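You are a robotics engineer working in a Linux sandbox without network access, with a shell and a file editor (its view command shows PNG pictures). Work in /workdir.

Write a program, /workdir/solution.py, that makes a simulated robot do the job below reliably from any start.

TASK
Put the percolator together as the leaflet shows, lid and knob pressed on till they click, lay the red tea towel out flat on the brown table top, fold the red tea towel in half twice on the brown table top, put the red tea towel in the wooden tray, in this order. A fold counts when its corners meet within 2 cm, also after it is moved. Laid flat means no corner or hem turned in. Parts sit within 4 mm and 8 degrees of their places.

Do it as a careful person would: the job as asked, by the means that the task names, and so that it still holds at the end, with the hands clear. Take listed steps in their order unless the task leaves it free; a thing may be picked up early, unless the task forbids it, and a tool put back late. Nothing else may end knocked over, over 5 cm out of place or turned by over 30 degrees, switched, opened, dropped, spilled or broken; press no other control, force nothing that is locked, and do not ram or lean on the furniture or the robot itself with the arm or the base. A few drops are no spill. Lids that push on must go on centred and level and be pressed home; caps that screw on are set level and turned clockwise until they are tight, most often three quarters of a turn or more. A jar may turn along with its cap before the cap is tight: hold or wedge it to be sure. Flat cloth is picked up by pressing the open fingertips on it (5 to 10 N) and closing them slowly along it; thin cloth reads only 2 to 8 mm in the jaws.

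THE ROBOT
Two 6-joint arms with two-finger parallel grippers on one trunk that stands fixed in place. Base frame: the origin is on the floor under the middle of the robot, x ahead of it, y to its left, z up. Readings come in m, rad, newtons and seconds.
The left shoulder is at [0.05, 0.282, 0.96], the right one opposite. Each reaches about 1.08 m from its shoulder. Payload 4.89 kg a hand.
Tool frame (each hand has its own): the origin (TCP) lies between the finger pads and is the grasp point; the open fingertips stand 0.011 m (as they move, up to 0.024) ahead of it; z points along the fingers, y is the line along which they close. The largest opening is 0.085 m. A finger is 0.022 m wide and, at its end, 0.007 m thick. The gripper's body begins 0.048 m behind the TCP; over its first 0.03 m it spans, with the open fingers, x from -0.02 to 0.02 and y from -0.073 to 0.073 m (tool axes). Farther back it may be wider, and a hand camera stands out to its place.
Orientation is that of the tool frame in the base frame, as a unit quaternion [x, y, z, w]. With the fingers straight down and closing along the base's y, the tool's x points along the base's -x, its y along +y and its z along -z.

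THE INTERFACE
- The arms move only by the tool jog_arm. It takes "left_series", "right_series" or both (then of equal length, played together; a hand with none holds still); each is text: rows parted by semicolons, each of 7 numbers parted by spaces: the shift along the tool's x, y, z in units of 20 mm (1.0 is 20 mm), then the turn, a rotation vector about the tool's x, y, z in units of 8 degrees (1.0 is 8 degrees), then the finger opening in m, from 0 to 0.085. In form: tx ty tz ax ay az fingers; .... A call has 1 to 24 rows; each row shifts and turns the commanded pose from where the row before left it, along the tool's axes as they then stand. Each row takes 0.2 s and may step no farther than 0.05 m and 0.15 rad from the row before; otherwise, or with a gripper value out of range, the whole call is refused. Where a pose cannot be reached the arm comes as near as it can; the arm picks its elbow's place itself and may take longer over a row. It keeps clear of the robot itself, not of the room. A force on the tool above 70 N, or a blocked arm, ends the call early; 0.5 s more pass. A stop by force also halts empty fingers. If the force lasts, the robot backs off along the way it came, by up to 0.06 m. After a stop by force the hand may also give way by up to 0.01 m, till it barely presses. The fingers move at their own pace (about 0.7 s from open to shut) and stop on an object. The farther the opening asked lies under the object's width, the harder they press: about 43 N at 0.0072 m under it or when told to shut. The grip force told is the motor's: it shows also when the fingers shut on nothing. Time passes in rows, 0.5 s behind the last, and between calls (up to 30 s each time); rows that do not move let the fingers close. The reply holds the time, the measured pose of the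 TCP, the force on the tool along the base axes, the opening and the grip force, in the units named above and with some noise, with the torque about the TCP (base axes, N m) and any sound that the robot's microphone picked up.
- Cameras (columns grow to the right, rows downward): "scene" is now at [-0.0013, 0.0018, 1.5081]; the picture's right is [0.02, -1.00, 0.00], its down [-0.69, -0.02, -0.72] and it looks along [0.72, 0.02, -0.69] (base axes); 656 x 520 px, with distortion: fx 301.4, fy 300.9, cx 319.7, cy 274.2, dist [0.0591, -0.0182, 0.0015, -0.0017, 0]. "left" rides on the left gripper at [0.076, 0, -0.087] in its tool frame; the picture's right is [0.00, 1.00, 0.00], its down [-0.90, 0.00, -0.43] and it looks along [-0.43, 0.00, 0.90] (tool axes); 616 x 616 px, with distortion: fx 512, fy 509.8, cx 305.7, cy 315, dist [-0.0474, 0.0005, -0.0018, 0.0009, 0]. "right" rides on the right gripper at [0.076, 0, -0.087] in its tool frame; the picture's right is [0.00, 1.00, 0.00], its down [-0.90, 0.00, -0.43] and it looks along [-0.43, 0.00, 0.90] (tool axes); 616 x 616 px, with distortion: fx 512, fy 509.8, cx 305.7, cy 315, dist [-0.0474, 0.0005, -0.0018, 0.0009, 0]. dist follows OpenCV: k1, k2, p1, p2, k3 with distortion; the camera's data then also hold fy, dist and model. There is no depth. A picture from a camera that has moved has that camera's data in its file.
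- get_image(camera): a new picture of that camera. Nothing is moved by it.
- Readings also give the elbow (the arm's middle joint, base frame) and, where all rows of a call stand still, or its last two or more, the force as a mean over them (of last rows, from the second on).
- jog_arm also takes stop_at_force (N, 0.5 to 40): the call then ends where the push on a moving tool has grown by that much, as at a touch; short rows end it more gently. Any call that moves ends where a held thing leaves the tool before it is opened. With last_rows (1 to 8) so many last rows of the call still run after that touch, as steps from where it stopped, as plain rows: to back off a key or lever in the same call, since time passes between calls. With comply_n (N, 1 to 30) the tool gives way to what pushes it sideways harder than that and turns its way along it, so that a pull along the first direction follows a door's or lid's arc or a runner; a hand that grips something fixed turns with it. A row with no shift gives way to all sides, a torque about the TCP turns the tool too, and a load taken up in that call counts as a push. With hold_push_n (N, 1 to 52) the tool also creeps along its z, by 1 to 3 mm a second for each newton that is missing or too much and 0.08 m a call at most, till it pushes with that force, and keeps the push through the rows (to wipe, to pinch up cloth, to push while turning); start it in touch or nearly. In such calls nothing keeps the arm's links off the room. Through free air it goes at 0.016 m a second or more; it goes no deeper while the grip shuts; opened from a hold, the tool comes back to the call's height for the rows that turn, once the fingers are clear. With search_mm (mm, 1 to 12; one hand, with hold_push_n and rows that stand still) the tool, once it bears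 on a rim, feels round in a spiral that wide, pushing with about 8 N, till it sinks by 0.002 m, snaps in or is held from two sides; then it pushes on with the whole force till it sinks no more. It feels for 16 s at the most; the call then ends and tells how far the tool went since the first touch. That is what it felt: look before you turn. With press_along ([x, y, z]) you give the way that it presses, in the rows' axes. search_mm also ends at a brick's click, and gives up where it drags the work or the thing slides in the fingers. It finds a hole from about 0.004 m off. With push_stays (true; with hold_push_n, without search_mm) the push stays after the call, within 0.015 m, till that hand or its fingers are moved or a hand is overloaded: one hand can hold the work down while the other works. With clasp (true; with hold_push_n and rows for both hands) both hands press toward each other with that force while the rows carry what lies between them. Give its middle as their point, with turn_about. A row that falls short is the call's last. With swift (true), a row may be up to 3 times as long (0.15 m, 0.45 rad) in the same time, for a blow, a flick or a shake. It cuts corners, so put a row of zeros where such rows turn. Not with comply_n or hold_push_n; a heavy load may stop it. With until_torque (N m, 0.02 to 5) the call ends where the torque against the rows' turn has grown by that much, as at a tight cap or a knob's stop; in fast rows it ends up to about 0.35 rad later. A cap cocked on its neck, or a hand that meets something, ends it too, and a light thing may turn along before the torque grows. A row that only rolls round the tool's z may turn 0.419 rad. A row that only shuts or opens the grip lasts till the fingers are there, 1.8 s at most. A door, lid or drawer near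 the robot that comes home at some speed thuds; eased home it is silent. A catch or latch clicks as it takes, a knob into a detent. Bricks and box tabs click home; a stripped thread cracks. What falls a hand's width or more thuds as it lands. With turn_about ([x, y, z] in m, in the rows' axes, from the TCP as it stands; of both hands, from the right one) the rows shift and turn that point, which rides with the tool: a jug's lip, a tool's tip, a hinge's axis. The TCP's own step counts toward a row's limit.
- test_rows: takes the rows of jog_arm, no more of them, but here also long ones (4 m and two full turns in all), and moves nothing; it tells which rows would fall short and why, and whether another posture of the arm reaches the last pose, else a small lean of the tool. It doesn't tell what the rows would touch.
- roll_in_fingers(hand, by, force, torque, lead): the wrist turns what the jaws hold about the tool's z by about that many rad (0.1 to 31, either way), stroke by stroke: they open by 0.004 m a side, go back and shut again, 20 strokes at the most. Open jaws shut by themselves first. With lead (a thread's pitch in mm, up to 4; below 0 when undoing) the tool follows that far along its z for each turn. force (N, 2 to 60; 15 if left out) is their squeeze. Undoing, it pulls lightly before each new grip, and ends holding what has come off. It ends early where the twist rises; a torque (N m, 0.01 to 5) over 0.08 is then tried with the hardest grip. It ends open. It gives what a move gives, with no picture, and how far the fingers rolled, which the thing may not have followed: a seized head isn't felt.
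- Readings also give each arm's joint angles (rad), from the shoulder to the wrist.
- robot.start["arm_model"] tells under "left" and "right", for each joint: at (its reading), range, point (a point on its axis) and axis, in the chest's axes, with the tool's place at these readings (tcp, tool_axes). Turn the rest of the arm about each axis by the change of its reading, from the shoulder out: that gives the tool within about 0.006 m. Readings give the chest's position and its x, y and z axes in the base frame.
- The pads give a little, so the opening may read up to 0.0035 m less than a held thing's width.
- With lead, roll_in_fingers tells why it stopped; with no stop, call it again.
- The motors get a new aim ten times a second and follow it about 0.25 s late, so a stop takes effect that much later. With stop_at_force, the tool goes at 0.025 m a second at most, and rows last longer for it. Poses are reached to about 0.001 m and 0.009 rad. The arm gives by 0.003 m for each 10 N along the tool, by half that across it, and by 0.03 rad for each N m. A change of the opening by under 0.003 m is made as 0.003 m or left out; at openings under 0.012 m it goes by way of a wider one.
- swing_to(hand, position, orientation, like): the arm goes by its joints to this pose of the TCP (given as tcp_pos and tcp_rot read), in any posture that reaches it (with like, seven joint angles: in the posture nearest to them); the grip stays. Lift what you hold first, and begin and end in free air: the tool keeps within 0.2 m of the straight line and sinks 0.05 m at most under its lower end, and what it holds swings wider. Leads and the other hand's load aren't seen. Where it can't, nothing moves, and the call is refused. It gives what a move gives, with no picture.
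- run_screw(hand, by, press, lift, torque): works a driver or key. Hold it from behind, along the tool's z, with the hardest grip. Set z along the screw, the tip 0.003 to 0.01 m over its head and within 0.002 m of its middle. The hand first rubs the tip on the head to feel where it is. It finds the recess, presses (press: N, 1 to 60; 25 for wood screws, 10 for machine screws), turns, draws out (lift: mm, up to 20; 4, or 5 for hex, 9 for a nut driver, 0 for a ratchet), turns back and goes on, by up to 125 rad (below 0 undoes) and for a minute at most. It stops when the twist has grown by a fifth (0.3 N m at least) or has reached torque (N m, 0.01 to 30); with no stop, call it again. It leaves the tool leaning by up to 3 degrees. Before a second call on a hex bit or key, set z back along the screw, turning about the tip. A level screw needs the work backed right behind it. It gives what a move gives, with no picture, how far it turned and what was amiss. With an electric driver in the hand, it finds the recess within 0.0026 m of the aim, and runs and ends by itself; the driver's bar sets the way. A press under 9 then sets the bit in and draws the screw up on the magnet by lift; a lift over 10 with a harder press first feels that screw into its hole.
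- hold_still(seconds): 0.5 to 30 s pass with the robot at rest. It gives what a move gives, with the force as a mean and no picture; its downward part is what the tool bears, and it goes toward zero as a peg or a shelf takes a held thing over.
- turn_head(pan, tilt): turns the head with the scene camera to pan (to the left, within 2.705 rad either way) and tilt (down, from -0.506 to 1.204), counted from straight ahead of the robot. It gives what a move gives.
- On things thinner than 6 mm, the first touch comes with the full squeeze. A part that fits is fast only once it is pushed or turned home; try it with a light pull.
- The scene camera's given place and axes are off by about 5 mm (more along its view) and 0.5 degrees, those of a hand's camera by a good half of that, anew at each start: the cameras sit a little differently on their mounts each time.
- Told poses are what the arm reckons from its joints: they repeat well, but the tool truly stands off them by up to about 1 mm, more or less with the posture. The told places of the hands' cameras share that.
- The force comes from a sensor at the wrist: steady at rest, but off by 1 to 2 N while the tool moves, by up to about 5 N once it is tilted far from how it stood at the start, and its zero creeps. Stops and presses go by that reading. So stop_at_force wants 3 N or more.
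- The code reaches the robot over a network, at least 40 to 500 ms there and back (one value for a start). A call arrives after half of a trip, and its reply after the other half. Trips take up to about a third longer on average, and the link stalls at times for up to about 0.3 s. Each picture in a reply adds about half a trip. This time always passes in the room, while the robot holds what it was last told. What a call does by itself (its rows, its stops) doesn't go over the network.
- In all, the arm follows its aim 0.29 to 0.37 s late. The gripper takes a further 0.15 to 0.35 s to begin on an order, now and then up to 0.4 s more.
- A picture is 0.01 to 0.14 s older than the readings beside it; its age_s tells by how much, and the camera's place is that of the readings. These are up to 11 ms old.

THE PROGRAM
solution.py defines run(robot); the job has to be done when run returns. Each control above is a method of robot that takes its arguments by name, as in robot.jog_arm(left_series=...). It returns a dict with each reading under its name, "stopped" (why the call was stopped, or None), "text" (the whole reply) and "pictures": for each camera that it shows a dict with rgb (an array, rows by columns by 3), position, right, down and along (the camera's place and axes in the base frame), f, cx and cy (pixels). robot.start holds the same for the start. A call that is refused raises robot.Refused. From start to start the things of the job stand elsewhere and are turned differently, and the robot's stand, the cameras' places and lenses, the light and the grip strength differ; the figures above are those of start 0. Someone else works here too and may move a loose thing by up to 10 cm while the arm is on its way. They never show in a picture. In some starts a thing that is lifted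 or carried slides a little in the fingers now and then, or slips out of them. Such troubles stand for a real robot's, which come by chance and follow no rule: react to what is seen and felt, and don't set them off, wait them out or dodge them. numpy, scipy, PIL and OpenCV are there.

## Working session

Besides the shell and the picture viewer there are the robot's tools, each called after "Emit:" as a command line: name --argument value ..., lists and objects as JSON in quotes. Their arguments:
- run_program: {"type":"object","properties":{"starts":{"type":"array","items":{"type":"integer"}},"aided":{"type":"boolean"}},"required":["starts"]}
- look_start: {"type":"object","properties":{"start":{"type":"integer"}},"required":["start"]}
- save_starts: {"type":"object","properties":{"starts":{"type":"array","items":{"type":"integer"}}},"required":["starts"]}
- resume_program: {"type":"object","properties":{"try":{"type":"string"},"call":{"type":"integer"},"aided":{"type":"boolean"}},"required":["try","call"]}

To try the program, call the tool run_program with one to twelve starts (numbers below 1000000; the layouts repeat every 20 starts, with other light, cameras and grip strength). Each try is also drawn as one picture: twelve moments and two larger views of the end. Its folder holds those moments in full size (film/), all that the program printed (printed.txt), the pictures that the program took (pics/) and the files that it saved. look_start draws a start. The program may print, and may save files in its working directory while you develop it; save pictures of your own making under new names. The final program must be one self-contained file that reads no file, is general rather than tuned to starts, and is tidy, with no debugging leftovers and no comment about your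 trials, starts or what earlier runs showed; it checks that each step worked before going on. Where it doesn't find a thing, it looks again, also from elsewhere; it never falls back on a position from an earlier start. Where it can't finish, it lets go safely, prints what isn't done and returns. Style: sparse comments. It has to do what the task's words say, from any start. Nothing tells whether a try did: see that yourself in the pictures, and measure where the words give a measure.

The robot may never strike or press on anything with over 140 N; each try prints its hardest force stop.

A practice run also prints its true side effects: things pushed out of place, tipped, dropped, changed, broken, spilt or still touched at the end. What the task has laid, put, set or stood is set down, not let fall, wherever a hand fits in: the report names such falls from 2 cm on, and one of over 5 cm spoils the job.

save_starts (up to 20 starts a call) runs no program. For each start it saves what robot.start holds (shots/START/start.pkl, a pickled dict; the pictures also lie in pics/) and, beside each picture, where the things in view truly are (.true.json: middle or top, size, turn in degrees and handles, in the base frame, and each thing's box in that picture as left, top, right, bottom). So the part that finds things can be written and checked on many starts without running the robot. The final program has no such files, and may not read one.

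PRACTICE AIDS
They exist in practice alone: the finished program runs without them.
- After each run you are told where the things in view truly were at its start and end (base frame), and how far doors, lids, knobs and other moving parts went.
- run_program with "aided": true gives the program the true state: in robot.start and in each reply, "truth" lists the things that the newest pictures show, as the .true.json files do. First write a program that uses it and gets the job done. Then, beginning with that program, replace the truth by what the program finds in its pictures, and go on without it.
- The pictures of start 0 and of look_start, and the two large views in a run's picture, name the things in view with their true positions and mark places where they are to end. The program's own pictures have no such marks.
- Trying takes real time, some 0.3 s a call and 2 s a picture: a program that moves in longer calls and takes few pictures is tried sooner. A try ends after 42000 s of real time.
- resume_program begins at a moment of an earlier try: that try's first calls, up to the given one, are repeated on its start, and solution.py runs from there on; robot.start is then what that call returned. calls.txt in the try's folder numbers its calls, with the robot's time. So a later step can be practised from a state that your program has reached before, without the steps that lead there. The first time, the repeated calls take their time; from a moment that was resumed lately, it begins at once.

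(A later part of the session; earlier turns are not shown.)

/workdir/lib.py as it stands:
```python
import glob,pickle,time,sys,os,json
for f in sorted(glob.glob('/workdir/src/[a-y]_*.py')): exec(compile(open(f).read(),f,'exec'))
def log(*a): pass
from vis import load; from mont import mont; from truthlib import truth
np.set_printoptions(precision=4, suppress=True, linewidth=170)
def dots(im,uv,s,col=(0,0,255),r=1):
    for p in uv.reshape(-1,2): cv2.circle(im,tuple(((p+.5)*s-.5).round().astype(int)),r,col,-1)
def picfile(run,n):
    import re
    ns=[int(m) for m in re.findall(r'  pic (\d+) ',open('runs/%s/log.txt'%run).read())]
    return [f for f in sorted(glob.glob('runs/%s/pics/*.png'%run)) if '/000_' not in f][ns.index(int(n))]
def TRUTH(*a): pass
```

View /workdir/runs/073_start321/film.png

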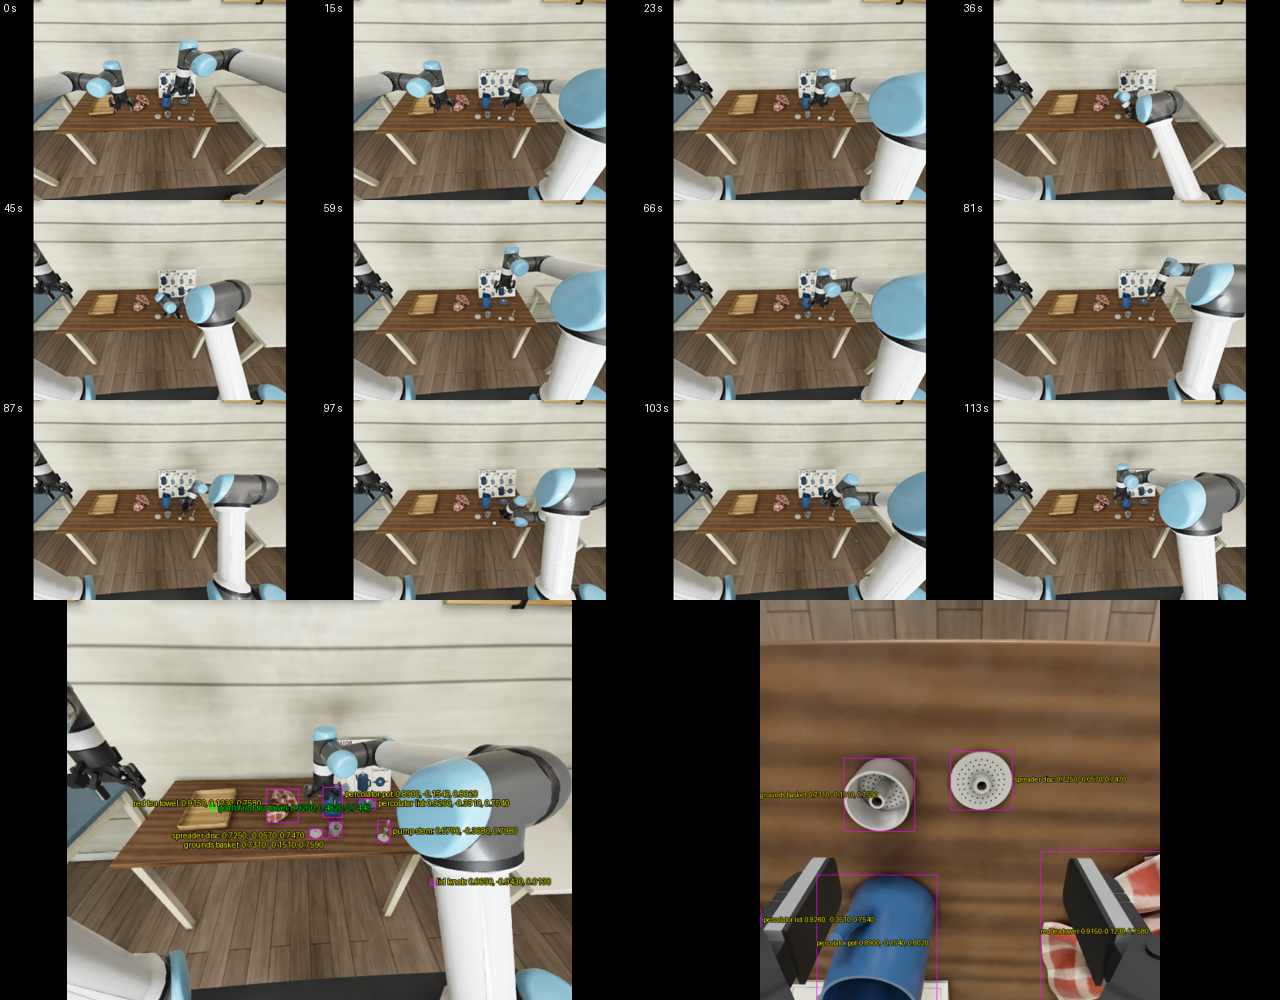

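```bash
cd /workdir; python3 build.py; cp solution.py clean_v5.py; rm -rf src_v5; cp -r src src_v5; python3 -c "import runpy,os;os.chdir('/tmp');print(runpy.run_path('/workdir/solution.py')['run'])"; diff clean_v4.py clean_v5.py | grep '^>' | cut -c1-170
```

```text
undefined set()
unused set()
attrs never read set()
1979 lines; longest 147
<function run at 0x7f7447449940>
> def hand_balls(width):
>     """The hand as balls (x, y, z, radius) in the tool frame."""
>     y, tip = width / 2, tip_ahead(width)
>     half = [(x, y + 0.004, z, 0.006) for x in (-0.006, 0.006) for z in (tip - 0.006, tip - 0.018)]
>     half += [(0, y + 0.006, tip - 0.035, 0.014), (0, y + 0.018, tip - 0.052, 0.018), (0, 0.053, -0.065, 0.02), (0, 0.02, -0.068, 0.022)]
>     middle = [(0, 0, -0.11, 0.045), (0, 0, -0.16, 0.045), (0.045, 0, -0.1, 0.02), (0.08, 0.012, -0.095, 0.022), (0.08, -0.012, -0.095, 0.022)]
>     return np.array(half + [(x, -y, z, r) for x, y, z, r in half] + middle)
> 
> 
> def is_roomy(pos, R, elbow, *wrist):
>     """Whether the hand keeps off its own forearm, and the wrist off the table."""
>     balls = hand_balls(OPEN)
>     off_forearm = norm((pos + balls[:, :3] @ R.T)[:, None] - np.linspace(elbow, wrist[0], 20)) - balls[:, 3:]
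>     off_table = norm(np.maximum([(FRONT - x, z - TABLE) for x, _, z in wrist], 0))
>     return off_forearm.min() > 0.07 and off_table.min() > 0.095
> 
> 
>         """Joint angles near q for the pose, or None where it is out of reach, close to a singular posture or cramped."""
>                 return q if abs(q[2]) > 0.3 and abs(np.sin(q[4])) > 0.3 and is_roomy(pos, R, *points[2:5]) else None
> UPTURNED_DISC = DISC._replace(radius=0.008, rings=[(0.0297, 0.0137, 1, ALL), (0.0044, 0.014, -1, ALL)], paint=(0.026, 0.014))
> UPTURNED_LID = LID._replace(radius=0.009, rings=[(0.0447, 0.021, 0, ALL), (0.0353, 0.029, -1, ALL)], paint=(0.03, 0.026))
>     return [[FALLEN_STEM], [BASKET, barrel], [UPTURNED_DISC, DISC], [UPTURNED_LID, LID], knob][PARTS.index(shape)]
>         self.robot, self.reply, self.snaps, self.guard = robot, robot.start, 0, {}
>             self.reply = self.robot.jog_arm(**series, **(options or self.guard))
>             # After an unforeseen collision, the arms only move slowly and stop at a touch.
>             if not options and any(word in (self.reply["stopped"] or "") for word in ("force", "blocked")):
>                 self.guard = {"stop_at_force": 8}
>                 raise Trouble("the arm ran into something")
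> # For righting a part: the tilt at which it lies or from which it settles upright, and its grips as (height on the axis, width, roll)
>           DISC.name: (50, [(-0.003, 0.06, 0)]), LID.name: (50, [(-0.006, 0.077, 0)]),
>     def locate(self, view, shape, span=None, least=0.58):
>         if found.share < least:
>             self.travel(*self.hand.leaning(at((x, y), 0.31), tool(0, lean)), OPEN if self.hand.asked > 0 else None)
>             missing = [shape for shape in missing if self.locate(view, shape, least=0.64) is None]
>         finds = [(look, find_fallen(views, look, *(foot[:2, None] + [-0.042, 0.042]), heights))
>                  for look in ([STEM_TOP] if in_pot and shape is STEM else looks_of(shape))]
>         finds = [(look, found) for look, found in finds if found.share > look.least]
>         if not finds:
>         look, found = finds[0] if shape.name in MOUTHS else max(finds, key=lambda find: find[1].share)
>         elif look is UPTURNED_DISC or look is UPTURNED_LID:
>             found = other_end(shape, found)
>         seen = self.examine(shape, at(pot, job.seat), UP, (job.seat - 0.002, 0.01 if shape is STEM else 0.15))
>         if seen and (self.fallen.axis[2] < 0.99 or norm(self.fallen.foot - at(pot, job.seat)) > 0.006):
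>             return True
>         if not (felt_home or seen and self.fallen.share > 0.7):
>     def take(self, job, examined):
>         foot = foot if fallen else self.locate(hand.look(), shape, 0.02, 0.35 if examined else 0.58)
>             if room > max(0.03, shape.radius + 0.001) and line[-1, 0] > FRONT + 0.03 and -0.45 < line[-1, 1] < -0.1:
>         standing = self.free_places(shape, 0, (0, 30, -30))
>         lying = self.free_places(shape, tilt, (0, 30, -30) if tilt < 90 else (180, 135, -135, 90, -90))
>         opening = min(width + 0.02, OPEN)
>         self.swing(grasp - 0.045 * R[:, 2], R, opening)
>         hand.grip(opening)
>         for attempt in range(12):
>             if self.fallen and self.fallen.axis[2] < 0.8:
>                 taken = self.take(job, examined=attempt > 0)
>             hand.grip(min(hand.width + 0.012, OPEN))
>     undone = ["putting the percolator together", "folding the towel and laying it in the tray", "setting the percolator back"]
>     with suppress(Trouble, robot.Refused):
```

Emit:
run_program --starts '[1060,1061,1062,1063,1064,1065,1066,1067,1068,1069,1070,1071]'

```text
start 1060: the program ran to its end; ended at 697 s after 331 calls; force stops 0; side effects: none; picture: runs/074_start1060/film.png
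truly, at the start (base frame, m): percolator pot middle [0.918, -0.2, 0.802], turned 0.0 degrees; pump stem middle [0.712, -0.254, 0.798], turned -54.0 degrees; grounds basket middle [0.946, -0.402, 0.759], turned -149.0 degrees; spreader disc middle [0.659, -0.014, 0.747], turned -9.0 degrees; percolator lid middle [0.713, -0.374, 0.754], turned 22.0 degrees; lid knob middle [0.924, -0.32, 0.753], turned 26.0 degrees; red tea towel middle [0.885, 0.067, 0.759], its own corners [[0.805, 0.096, 0.741], [0.902, 0.114, 0.743], [1.059, 0.069, 0.741], [0.885, -0.024, 0.741]], 28% lying open; brown table top top [0.91, 0.1, 0.74], turned -90.0 degrees; wooden tray inside top [0.839, 0.455, 0.744], turned -89.0 degrees
truly, at the end (base frame, m): percolator pot middle [0.919, -0.2, 0.802], turned 1.0 degrees; percolator lid middle [0.916, -0.2, 0.873], turned 33.0 degrees; lid knob middle [0.916, -0.2, 0.89], turned -4.0 degrees; red tea towel middle [0.836, 0.461, 0.748], its own corners [[0.741, 0.525, 0.751], [0.742, 0.534, 0.745], [0.741, 0.535, 0.747], [0.74, 0.531, 0.747]], 27% lying open; brown table top top [0.91, 0.1, 0.74], turned -90.0 degrees; wooden tray inside top [0.839, 0.455, 0.744], turned -89.0 degrees; leaflet middle [1.114, -0.34, 0.873], turned -90.0 degrees; wooden tray middle [0.839, 0.455, 0.755], turned -89.0 degrees
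Done.

start 1061: the program ran to its end; ended at 668 s after 295 calls; force stops 0; side effects: none; picture: runs/074_start1061/film.png
truly, at the start (base frame, m): percolator pot middle [0.89, -0.154, 0.802], turned 15.0 degrees; pump stem middle [0.679, -0.368, 0.798], turned 80.0 degrees; grounds basket middle [0.731, -0.15, 0.759], turned -109.0 degrees; spreader disc middle [0.725, -0.057, 0.747], turned 97.0 degrees; percolator lid middle [0.926, -0.351, 0.754], turned 108.0 degrees; lid knob middle [0.683, -0.253, 0.753], turned 30.0 degrees; red tea towel middle [0.915, 0.123, 0.758], its own corners [[0.814, 0.126, 0.741], [0.916, 0.17, 0.741], [1.091, 0.172, 0.741], [0.908, 0.026, 0.741]], 29% lying open; brown table top top [0.91, 0.1, 0.74], turned -90.0 degrees; wooden tray inside top [0.926, 0.482, 0.744], turned -87.0 degrees
truly, at the end (base frame, m): percolator pot middle [0.892, -0.155, 0.802], turned 15.0 degrees; percolator lid middle [0.889, -0.156, 0.873], turned 121.0 degrees; lid knob middle [0.889, -0.156, 0.89], turned 33.0 degrees; red tea towel middle [0.923, 0.489, 0.748], its own corners [[0.822, 0.554, 0.748], [0.823, 0.553, 0.747], [0.821, 0.554, 0.745], [0.823, 0.544, 0.752]], 26% lying open; brown table top top [0.91, 0.1, 0.74], turned -90.0 degrees; wooden tray inside top [0.926, 0.482, 0.744], turned -87.0 degrees; leaflet middle [1.115, -0.3, 0.873], turned -89.0 degrees
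Done.

start 1062: the program ran to its end; ended at 707 s after 343 calls; force stops 0; side effects: none; picture: runs/074_start1062/film.png
truly, at the start (base frame, m): percolator pot middle [0.853, -0.156, 0.802], turned 73.0 degrees; pump stem middle [0.789, -0.314, 0.798], turned -2.0 degrees; grounds basket middle [0.666, -0.345, 0.759], turned -71.0 degrees; spreader disc middle [0.729, -0.121, 0.747], turned 3.0 degrees; percolator lid middle [0.767, -0.409, 0.754], turned 93.0 degrees; lid knob middle [0.695, -0.249, 0.753], turned 179.0 degrees; red tea towel middle [0.868, 0.134, 0.762], its own corners [[0.782, 0.153, 0.741], [0.883, 0.175, 0.741], [1.019, 0.17, 0.742], [0.856, 0.062, 0.741]], 21% lying open; wooden tray inside top [0.845, 0.449, 0.744], turned -118.0 degrees
truly, at the end (base frame, m): percolator pot middle [0.856, -0.155, 0.802], turned 73.0 degrees; percolator lid middle [0.855, -0.158, 0.873], turned 111.0 degrees; lid knob middle [0.855, -0.158, 0.89], turned -178.0 degrees; red tea towel middle [0.837, 0.458, 0.748], its own corners [[0.789, 0.565, 0.745], [0.784, 0.558, 0.753], [0.79, 0.565, 0.748], [0.785, 0.564, 0.748]], 27% lying open; brown table top top [0.91, 0.1, 0.74], turned -90.0 degrees; wooden tray inside top [0.845, 0.449, 0.744], turned -118.0 degrees; leaflet middle [1.114, -0.295, 0.873], turned -88.0 degrees; wooden tray middle [0.845, 0.449, 0.755], turned -118.0 degrees
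Done.

start 1063: the program ran to its end; ended at 591 s after 292 calls; force stops 0; side effects: none; picture: runs/074_start1063/film.png
truly, at the start (base frame, m): percolator pot middle [0.928, -0.189, 0.802], turned -78.0 degrees; pump stem middle [0.8, -0.069, 0.798], turned -72.0 degrees; grounds basket middle [0.894, -0.329, 0.759], turned -173.0 degrees; spreader disc middle [0.698, -0.061, 0.747], turned -41.0 degrees; percolator lid middle [0.686, -0.38, 0.754], turned -41.0 degrees; lid knob middle [0.809, -0.163, 0.753], turned -136.0 degrees; red tea towel middle [0.848, 0.129, 0.758], its own corners [[0.765, 0.14, 0.741], [0.853, 0.179, 0.741], [0.994, 0.188, 0.741], [0.893, 0.044, 0.741]], 29% lying open; wooden tray inside top [0.886, 0.357, 0.744], turned -92.0 degrees
truly, at the end (base frame, m): percolator pot middle [0.927, -0.19, 0.802], turned -78.0 degrees; percolator lid middle [0.926, -0.187, 0.873], turned -30.0 degrees; lid knob middle [0.926, -0.187, 0.89], turned -140.0 degrees; red tea towel middle [0.884, 0.363, 0.748], its own corners [[0.792, 0.441, 0.747], [0.791, 0.437, 0.746], [0.794, 0.442, 0.745], [0.792, 0.429, 0.75]], 26% lying open; brown table top top [0.91, 0.1, 0.74], turned -90.0 degrees; wooden tray inside top [0.886, 0.357, 0.744], turned -92.0 degrees; leaflet middle [1.115, -0.338, 0.873], turned -88.0 degrees
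Done.

start 1064: the program ran to its end; ended at 794 s after 345 calls; force stops 0; side effects: none; picture: runs/074_start1064/film.png
truly, at the start (base frame, m): percolator pot middle [0.918, -0.2, 0.802], turned 0.0 degrees; pump stem middle [0.782, -0.187, 0.798], turned 70.0 degrees; grounds basket middle [0.681, -0.153, 0.759], turned -124.0 degrees; spreader disc middle [0.783, -0.071, 0.747], turned 100.0 degrees; percolator lid middle [0.924, -0.329, 0.754], turned -103.0 degrees; lid knob middle [0.689, -0.059, 0.753], turned 56.0 degrees; red tea towel middle [0.903, 0.127, 0.761], its own corners [[0.816, 0.131, 0.741], [0.91, 0.17, 0.743], [1.046, 0.158, 0.741], [0.904, 0.023, 0.742]], 24% lying open; brown table top top [0.91, 0.1, 0.74], turned -90.0 degrees; wooden tray inside top [0.914, 0.404, 0.744], turned -111.0 degrees
truly, at the end (base frame, m): percolator pot middle [0.917, -0.198, 0.802], turned 0.0 degrees; percolator lid middle [0.915, -0.198, 0.873], turned -115.0 degrees; lid knob middle [0.915, -0.198, 0.89], turned 40.0 degrees; red tea towel middle [0.901, 0.412, 0.748], its own corners [[0.839, 0.511, 0.745], [0.837, 0.504, 0.751], [0.838, 0.515, 0.75], [0.836, 0.51, 0.748]], 27% lying open; brown table top top [0.91, 0.1, 0.74], turned -90.0 degrees; wooden tray inside top [0.914, 0.404, 0.744], turned -111.0 degrees; leaflet middle [1.117, -0.319, 0.873], turned -90.0 degrees
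Done.

start 1065: the program ran to its end; ended at 1211 s after 480 calls; force stops 0; side effects: none; picture: runs/074_start1065/film.png
truly, at the start (base frame, m): percolator pot middle [0.889, -0.167, 0.802], turned 92.0 degrees; pump stem middle [0.784, -0.289, 0.798], turned 32.0 degrees; grounds basket middle [0.84, -0.382, 0.759], turned 159.0 degrees; spreader disc middle [0.778, -0.124, 0.747], turned -76.0 degrees; percolator lid middle [0.657, -0.331, 0.754], turned -34.0 degrees; lid knob middle [0.963, -0.406, 0.753], turned -41.0 degrees; red tea towel middle [0.813, 0.149, 0.758], its own corners [[0.742, 0.189, 0.741], [0.839, 0.172, 0.741], [0.982, 0.119, 0.741], [0.779, 0.081, 0.741]], 25% lying open; wooden tray inside top [0.859, 0.425, 0.744], turned -59.0 degrees
truly, at the end (base frame, m): percolator pot middle [0.889, -0.169, 0.802], turned 93.0 degrees; percolator lid middle [0.889, -0.172, 0.873], turned -27.0 degrees; lid knob middle [0.889, -0.172, 0.89], turned -27.0 degrees; red tea towel middle [0.843, 0.423, 0.748], its own corners [[0.725, 0.438, 0.748], [0.726, 0.435, 0.747], [0.726, 0.439, 0.746], [0.73, 0.43, 0.751]], 27% lying open; brown table top top [0.91, 0.1, 0.74], turned -90.0 degrees; wooden tray inside top [0.859, 0.425, 0.744], turned -59.0 degrees; leaflet middle [1.114, -0.34, 0.873], turned -90.0 degrees; wooden tray middle [0.859, 0.425, 0.755], turned -59.0 degrees
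Done.

start 1066: the program ran to its end; ended at 627 s after 304 calls; force stops 0; side effects: none; picture: runs/074_start1066/film.png
truly, at the start (base frame, m): percolator pot middle [0.79, -0.192, 0.802], turned 5.0 degrees; pump stem middle [0.778, -0.055, 0.798], turned -148.0 degrees; grounds basket middle [0.897, -0.382, 0.759], turned 63.0 degrees; spreader disc middle [0.669, -0.301, 0.747], turned -172.0 degrees; percolator lid middle [0.733, -0.409, 0.754], turned -102.0 degrees; lid knob middle [0.655, 0.018, 0.753], turned -44.0 degrees; red tea towel middle [0.869, 0.138, 0.758], its own corners [[0.775, 0.124, 0.745], [0.861, 0.192, 0.749], [1.008, 0.216, 0.741], [0.884, 0.088, 0.748]], 27% lying open; brown table top top [0.91, 0.1, 0.74], turned -90.0 degrees; wooden tray inside top [0.938, 0.494, 0.744], turned -115.0 degrees
truly, at the end (base frame, m): percolator pot middle [0.79, -0.192, 0.802], turned 6.0 degrees; percolator lid middle [0.787, -0.192, 0.873], turned -84.0 degrees; lid knob middle [0.787, -0.192, 0.89], turned -61.0 degrees; red tea towel middle [0.925, 0.504, 0.747], its own corners [[0.869, 0.602, 0.75], [0.868, 0.609, 0.745], [0.866, 0.609, 0.746], [0.87, 0.609, 0.747]], 27% lying open; brown table top top [0.91, 0.1, 0.74], turned -90.0 degrees; wooden tray inside top [0.938, 0.494, 0.744], turned -115.0 degrees; leaflet middle [1.09, -0.289, 0.873], turned -95.0 degrees
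Done.

start 1067: the program ran to its end; ended at 2035 s after 881 calls; force stops 0; side effects: none; picture: runs/074_start1067/film.png
truly, at the start (base frame, m): percolator pot middle [0.893, -0.164, 0.802], turned 98.0 degrees; pump stem middle [0.794, -0.404, 0.798], turned -3.0 degrees; grounds basket middle [0.752, -0.066, 0.759], turned 169.0 degrees; spreader disc middle [0.877, -0.39, 0.747], turned 159.0 degrees; percolator lid middle [0.752, -0.27, 0.754], turned 13.0 degrees; lid knob middle [0.764, -0.153, 0.753], turned 72.0 degrees; red tea towel middle [0.856, 0.155, 0.757], its own corners [[0.768, 0.169, 0.741], [0.867, 0.187, 0.742], [1.019, 0.205, 0.741], [0.848, 0.041, 0.741]], 29% lying open; brown table top top [0.91, 0.1, 0.74], turned -90.0 degrees; wooden tray inside top [0.851, 0.428, 0.744], turned -120.0 degrees
truly, at the end (base frame, m): percolator pot middle [0.848, -0.457, 0.802], turned 98.0 degrees; percolator lid middle [0.849, -0.459, 0.873], turned 18.0 degrees; red tea towel middle [0.831, 0.024, 0.743], its own corners [[0.893, -0.193, 0.742], [0.685, -0.168, 0.741], [0.731, 0.243, 0.741], [0.873, 0.184, 0.757]], 82% lying open; brown table top top [0.91, 0.1, 0.74], turned -90.0 degrees; wooden tray inside top [0.851, 0.428, 0.744], turned -120.0 degrees; leaflet middle [1.071, -0.324, 0.873], turned -90.0 degrees; wooden tray middle [0.851, 0.428, 0.755], turned -120.0 degrees
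Stopped: the towel does not lie flat. Not done: folding the towel and laying it in the tray; setting the percolator back.

start 1068: the program ran to its end; ended at 806 s after 370 calls; force stops 0; side effects: none; picture: runs/074_start1068/film.png
truly, at the start (base frame, m): percolator pot middle [0.866, -0.246, 0.802], turned -1.0 degrees; pump stem middle [0.714, -0.256, 0.798], turned -77.0 degrees; grounds basket middle [0.877, -0.37, 0.759], turned -123.0 degrees; spreader disc middle [0.79, -0.059, 0.747], turned 1.0 degrees; percolator lid middle [0.699, -0.406, 0.754], turned 78.0 degrees; lid knob middle [0.887, -0.125, 0.753], turned -153.0 degrees; red tea towel middle [0.833, 0.127, 0.758], its own corners [[0.733, 0.104, 0.741], [0.827, 0.166, 0.742], [0.99, 0.211, 0.741], [0.86, 0.016, 0.741]], 31% lying open; wooden tray inside top [0.937, 0.469, 0.744], turned -72.0 degrees
truly, at the end (base frame, m): percolator pot middle [0.866, -0.247, 0.802], turned 1.0 degrees; percolator lid middle [0.864, -0.247, 0.873], turned 91.0 degrees; lid knob middle [0.864, -0.247, 0.89], turned -95.0 degrees; red tea towel middle [0.921, 0.474, 0.748], its own corners [[0.81, 0.506, 0.751], [0.806, 0.509, 0.745], [0.81, 0.509, 0.747], [0.808, 0.511, 0.748]], 27% lying open; brown table top top [0.91, 0.1, 0.74], turned -90.0 degrees; wooden tray inside top [0.937, 0.469, 0.744], turned -72.0 degrees; leaflet middle [1.096, -0.299, 0.873], turned -83.0 degrees
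Done.

start 1069: the program ran to its end; ended at 1050 s after 452 calls; force stops 0; side effects: none; picture: runs/074_start1069/film.png
truly, at the start (base frame, m): percolator pot middle [0.875, -0.143, 0.802], turned 93.0 degrees; pump stem middle [0.672, -0.382, 0.798], turned 155.0 degrees; grounds basket middle [0.832, -0.284, 0.759], turned -178.0 degrees; spreader disc middle [0.722, -0.273, 0.747], turned -79.0 degrees; percolator lid middle [0.872, -0.426, 0.754], turned -130.0 degrees; lid knob middle [0.746, -0.072, 0.753], turned 176.0 degrees; red tea towel middle [0.894, 0.124, 0.76], its own corners [[0.819, 0.128, 0.741], [0.908, 0.166, 0.742], [1.039, 0.19, 0.741], [0.897, 0.03, 0.741]], 25% lying open; brown table top top [0.91, 0.1, 0.74], turned -90.0 degrees; wooden tray inside top [0.867, 0.333, 0.744], turned -89.0 degrees; wooden tray middle [0.867, 0.333, 0.755], turned -89.0 degrees
truly, at the end (base frame, m): percolator pot middle [0.876, -0.143, 0.802], turned 91.0 degrees; percolator lid middle [0.876, -0.145, 0.873], turned -112.0 degrees; lid knob middle [0.876, -0.145, 0.89], turned 166.0 degrees; red tea towel middle [0.866, 0.339, 0.748], its own corners [[0.771, 0.412, 0.75], [0.769, 0.409, 0.75], [0.769, 0.403, 0.751], [0.772, 0.41, 0.748]], 26% lying open; brown table top top [0.91, 0.1, 0.74], turned -90.0 degrees; wooden tray inside top [0.867, 0.333, 0.744], turned -89.0 degrees; leaflet middle [1.119, -0.299, 0.873], turned -88.0 degrees
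Done.

start 1070: the program ran to its end; ended at 718 s after 332 calls; force stops 0; side effects: none; picture: runs/074_start1070/film.png
truly, at the start (base frame, m): percolator pot middle [0.887, -0.207, 0.802], turned -3.0 degrees; pump stem middle [0.816, -0.076, 0.798], turned 41.0 degrees; grounds basket middle [0.921, -0.438, 0.759], turned 163.0 degrees; spreader disc middle [0.681, -0.078, 0.747], turned -161.0 degrees; percolator lid middle [0.679, -0.288, 0.754], turned -84.0 degrees; lid knob middle [0.66, -0.195, 0.753], turned -176.0 degrees; red tea towel middle [0.923, 0.129, 0.759], its own corners [[0.844, 0.139, 0.741], [0.94, 0.171, 0.741], [1.074, 0.174, 0.741], [0.934, -0.001, 0.741]], 27% lying open; brown table top top [0.91, 0.1, 0.74], turned -90.0 degrees; wooden tray inside top [0.936, 0.412, 0.744], turned -119.0 degrees; wooden tray middle [0.936, 0.412, 0.755], turned -119.0 degrees
truly, at the end (base frame, m): percolator pot middle [0.889, -0.208, 0.802], turned -3.0 degrees; percolator lid middle [0.886, -0.208, 0.873], turned -81.0 degrees; lid knob middle [0.886, -0.208, 0.89], turned 179.0 degrees; red tea towel middle [0.93, 0.417, 0.748], its own corners [[0.883, 0.525, 0.745], [0.878, 0.521, 0.753], [0.879, 0.526, 0.751], [0.879, 0.525, 0.749]], 27% lying open; brown table top top [0.91, 0.1, 0.74], turned -90.0 degrees; wooden tray inside top [0.936, 0.412, 0.744], turned -119.0 degrees; leaflet middle [1.109, -0.309, 0.873], turned -90.0 degrees
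Done.

start 1071: the program ran to its end; ended at 661 s after 287 calls; force stops 0; side effects: none; picture: runs/074_start1071/film.png
truly, at the start (base frame, m): percolator pot middle [0.921, -0.179, 0.802], turned -97.0 degrees; pump stem middle [0.909, -0.452, 0.798], turned 116.0 degrees; grounds basket middle [0.693, -0.081, 0.759], turned 110.0 degrees; spreader disc middle [0.773, -0.213, 0.747], turned 10.0 degrees; percolator lid middle [0.697, -0.339, 0.754], turned 51.0 degrees; lid knob middle [0.869, -0.349, 0.753], turned -65.0 degrees; red tea towel middle [0.848, 0.126, 0.759], its own corners [[0.757, 0.124, 0.742], [0.832, 0.183, 0.741], [0.994, 0.192, 0.741], [0.831, 0.051, 0.742]], 27% lying open; wooden tray inside top [0.825, 0.487, 0.744], turned -70.0 degrees
truly, at the end (base frame, m): percolator pot middle [0.922, -0.18, 0.802], turned -97.0 degrees; percolator lid middle [0.923, -0.177, 0.873], turned 59.0 degrees; lid knob middle [0.923, -0.177, 0.89], turned -56.0 degrees; red tea towel middle [0.81, 0.489, 0.748], its own corners [[0.698, 0.518, 0.753], [0.697, 0.526, 0.745], [0.696, 0.527, 0.747], [0.698, 0.526, 0.75]], 27% lying open; brown table top top [0.91, 0.1, 0.74], turned -90.0 degrees; wooden tray inside top [0.825, 0.487, 0.744], turned -70.0 degrees; leaflet middle [1.112, -0.335, 0.873], turned -88.0 degrees; wooden tray middle [0.825, 0.487, 0.755], turned -70.0 degrees
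Done.
```

```bash
cd /workdir; cmp solution.py clean_v5.py && echo same; cat t52.py t62.py t71.py | cut -c1-240; python3 t52.py 074
```

```text
same
# last left-hand picture of each run, as a plan round the tray
from lib import *
ims=[]
for d in sorted(glob.glob('runs/%s_start*'%sys.argv[1])):
    fs=[f for f in sorted(glob.glob(d+'/pics/*_left.png')) if '/000_' not in f]
    if not fs: continue
    v=hand_view(load(fs[-1]),camera_seat(load(d+'/pics/000_left.png')),OPEN)
    s=see_towel([v],0.012); c=s.centre
    xs,ys=np.meshgrid(np.linspace(0.14,-0.14,400),np.linspace(0.14,-0.14,400),indexing='ij')
    uv=v.project(np.dstack([c[0]+xs,c[1]+ys,np.full(xs.shape,TABLE+0.01)])).astype(np.float32)
    im=cv2.remap(v.rgb,uv,None,cv2.INTER_CUBIC)[:,:,::-1].copy(); cv2.putText(im,d[-4:],(5,20),0,0.7,(255,255,255),2); ims.append(im)
while len(ims)%4: ims.append(ims[0]*0)
cv2.imwrite('v/a.png',np.vstack([np.hstack(ims[i:i+4]) for i in range(0,len(ims),4)]))
# last flat state of each clean run
from lib import *
def V(f,run): c=f.split('_')[-1][:-4]; return hand_view(load(f),camera_seat(load('runs/%s/pics/000_%s.png'%(run,c))),OPEN)
ims=[]
for d in sorted(glob.glob('runs/%s_start*'%sys.argv[1])):
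    fs=[f for f in sorted(glob.glob(d+'/pics/*.png')) if '/000_' not in f]; run=d[5:]
    for a,b in list(zip(fs,fs[1:]))[::-1]:
        if a.endswith('left.png') and b.endswith('right.png'):
            vs=[V(a,run),V(b,run)]
            if vs[0].tool_pos[2]<1.1: continue
            s=see_towel(vs)
            if s and share_shown(s)>0.94:
                (p,m),(q,n)=[plan_of(v) for v in vs]; cy=int((s.centre[1]-PLAN_AT[1])*1000)
                im=q.copy(); use=m&((np.arange(1350)>cy)|~n); im[use]=p[use]
                im=im[:370,cy-245:cy+245][::-1,::-1,::-1].copy(); cv2.putText(im,'%s %s %.2f'%(d[-4:],a[-12:-9],share_shown(s)),(5,20),0,0.6,(255,255,255),2); ims.append(im); break
while len(ims)%4: ims.append(ims[0]*0)
cv2.imwrite('v/a.png',np.vstack([np.hstack(ims[i:i+4]) for i in range(0,len(ims),4)]))
# share shown at each two-hand survey, for clean runs
from lib import *
from multiprocessing import Pool
def one(d):
    seat={c:camera_seat(load(d+'/pics/000_%s.png'%c)) for c in('left','right')}
    def V(f): return hand_view(load(f),seat[f.split('_')[-1][:-4]],OPEN)
    fs=[f for f in sorted(glob.glob(d+'/pics/*.png')) if '/000_' not in f]; i=0; out=[]
    while i<len(fs)-1:
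        a,b=fs[i:i+2]; i+=1
        if not(a.endswith('left.png') and b.endswith('right.png')): continue
        vs=[V(a),V(b)]
        if vs[0].tool_pos[2]<1.1 or vs[1].tool_pos[2]<1.1: continue
        s=see_towel(vs); i+=1
        if s: out.append('%s:%d%s'%(a[-12:-9],round(100*share_shown(s)),'F'*bool(lies_flat(s))))
    return d[5:]+' '+' '.join(out[:-6])
with Pool(4) as p:
    for l in p.imap(one,[d for r in sys.argv[1:] for d in sorted(glob.glob('runs/%s_start*'%r))]): print(l)Traceback (most recent call last):
  File "/workdir/t52.py", line 8, in <module>
    s=see_towel([v],0.012); c=s.centre
                              ^^^^^^^^
AttributeError: 'NoneType' object has no attribute 'centre'
```

View /workdir/runs/074_start1067/film.png

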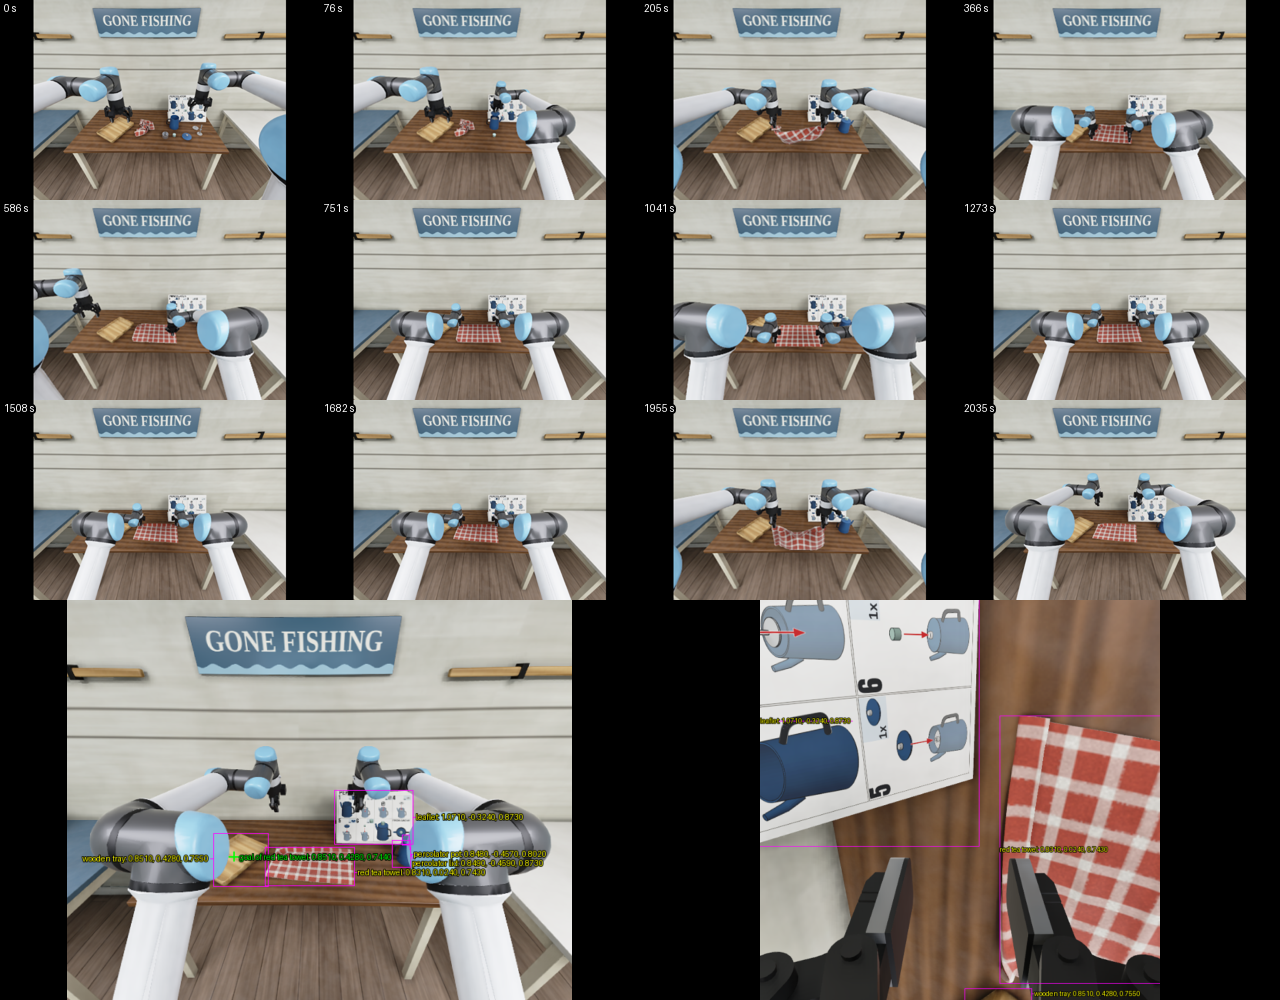

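```bash
cd /workdir && cmp solution.py clean_v5.py && wc -l solution.py && cat t52.py && cat t62.py && cat t63.py && cat t71.py && ls runs | tail -20
```

```text
1979 solution.py
# last left-hand picture of each run, as a plan round the tray
from lib import *
ims=[]
for d in sorted(glob.glob('runs/%s_start*'%sys.argv[1])):
    fs=[f for f in sorted(glob.glob(d+'/pics/*_left.png')) if '/000_' not in f]
    if not fs: continue
    v=hand_view(load(fs[-1]),camera_seat(load(d+'/pics/000_left.png')),OPEN)
    s=see_towel([v],0.012); c=s.centre
    xs,ys=np.meshgrid(np.linspace(0.14,-0.14,400),np.linspace(0.14,-0.14,400),indexing='ij')
    uv=v.project(np.dstack([c[0]+xs,c[1]+ys,np.full(xs.shape,TABLE+0.01)])).astype(np.float32)
    im=cv2.remap(v.rgb,uv,None,cv2.INTER_CUBIC)[:,:,::-1].copy(); cv2.putText(im,d[-4:],(5,20),0,0.7,(255,255,255),2); ims.append(im)
while len(ims)%4: ims.append(ims[0]*0)
cv2.imwrite('v/a.png',np.vstack([np.hstack(ims[i:i+4]) for i in range(0,len(ims),4)]))
# last flat state of each clean run
from lib import *
def V(f,run): c=f.split('_')[-1][:-4]; return hand_view(load(f),camera_seat(load('runs/%s/pics/000_%s.png'%(run,c))),OPEN)
ims=[]
for d in sorted(glob.glob('runs/%s_start*'%sys.argv[1])):
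    fs=[f for f in sorted(glob.glob(d+'/pics/*.png')) if '/000_' not in f]; run=d[5:]
    for a,b in list(zip(fs,fs[1:]))[::-1]:
        if a.endswith('left.png') and b.endswith('right.png'):
            vs=[V(a,run),V(b,run)]
            if vs[0].tool_pos[2]<1.1: continue
            s=see_towel(vs)
            if s and share_shown(s)>0.94:
                (p,m),(q,n)=[plan_of(v) for v in vs]; cy=int((s.centre[1]-PLAN_AT[1])*1000)
                im=q.copy(); use=m&((np.arange(1350)>cy)|~n); im[use]=p[use]
                im=im[:370,cy-245:cy+245][::-1,::-1,::-1].copy(); cv2.putText(im,'%s %s %.2f'%(d[-4:],a[-12:-9],share_shown(s)),(5,20),0,0.6,(255,255,255),2); ims.append(im); break
while len(ims)%4: ims.append(ims[0]*0)
cv2.imwrite('v/a.png',np.vstack([np.hstack(ims[i:i+4]) for i in range(0,len(ims),4)]))
# right-hand pictures of the assembly phase of clean runs, one row a run
from lib import *
rows=[]
ds=sorted(glob.glob('runs/%s_start*'%sys.argv[1]))[int(sys.argv[2]):int(sys.argv[3])]
for d in ds:
    fs=[f for f in sorted(glob.glob(d+'/pics/*.png')) if '/000_' not in f]
    n=next((i for i,f in enumerate(fs) if 'right' not in f),len(fs)); fs=fs[:n]; print(d,n)
    ims=[]
    for f in fs:
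        im=cv2.resize(cv2.imread(f)[100:560,78:538],(98,98),interpolation=cv2.INTER_AREA); ims.append(im)
    cv2.putText(ims[0],d[-4:],(3,14),0,0.5,(0,255,255),1)
    while len(ims)%20: ims.append(ims[0]*0)
    rows+=[np.hstack(ims[i:i+20]) for i in range(0,len(ims),20)]
cv2.imwrite('v/a.png',np.vstack(rows))
# share shown at each two-hand survey, for clean runs
from lib import *
from multiprocessing import Pool
def one(d):
    seat={c:camera_seat(load(d+'/pics/000_%s.png'%c)) for c in('left','right')}
    def V(f): return hand_view(load(f),seat[f.split('_')[-1][:-4]],OPEN)
    fs=[f for f in sorted(glob.glob(d+'/pics/*.png')) if '/000_' not in f]; i=0; out=[]
    while i<len(fs)-1:
        a,b=fs[i:i+2]; i+=1
        if not(a.endswith('left.png') and b.endswith('right.png')): continue
        vs=[V(a),V(b)]
        if vs[0].tool_pos[2]<1.1 or vs[1].tool_pos[2]<1.1: continue
        s=see_towel(vs); i+=1
        if s: out.append('%s:%d%s'%(a[-12:-9],round(100*share_shown(s)),'F'*bool(lies_flat(s))))
    return d[5:]+' '+' '.join(out[:-6])
with Pool(4) as p:
    for l in p.imap(one,[d for r in sys.argv[1:] for d in sorted(glob.glob('runs/%s_start*'%r))]): print(l)
073_start322
073_start323
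073_start324
073_start325
073_start326
073_start327
073_start328
073_start329
074_start1060
074_start1061
074_start1062
074_start1063
074_start1064
074_start1065
074_start1066
074_start1067
074_start1068
074_start1069
074_start1070
074_start1071
```

```bash
cd /workdir && wc -l src/*
```

```text
   120 src/a_geo.py
   137 src/b_eye.py
   180 src/c_parts.py
   139 src/d_rig.py
   444 src/e_pot.py
   329 src/f_cloth.py
   264 src/g_towel.py
   400 src/h_job.py
    24 src/z_run.py
  2037 total
```

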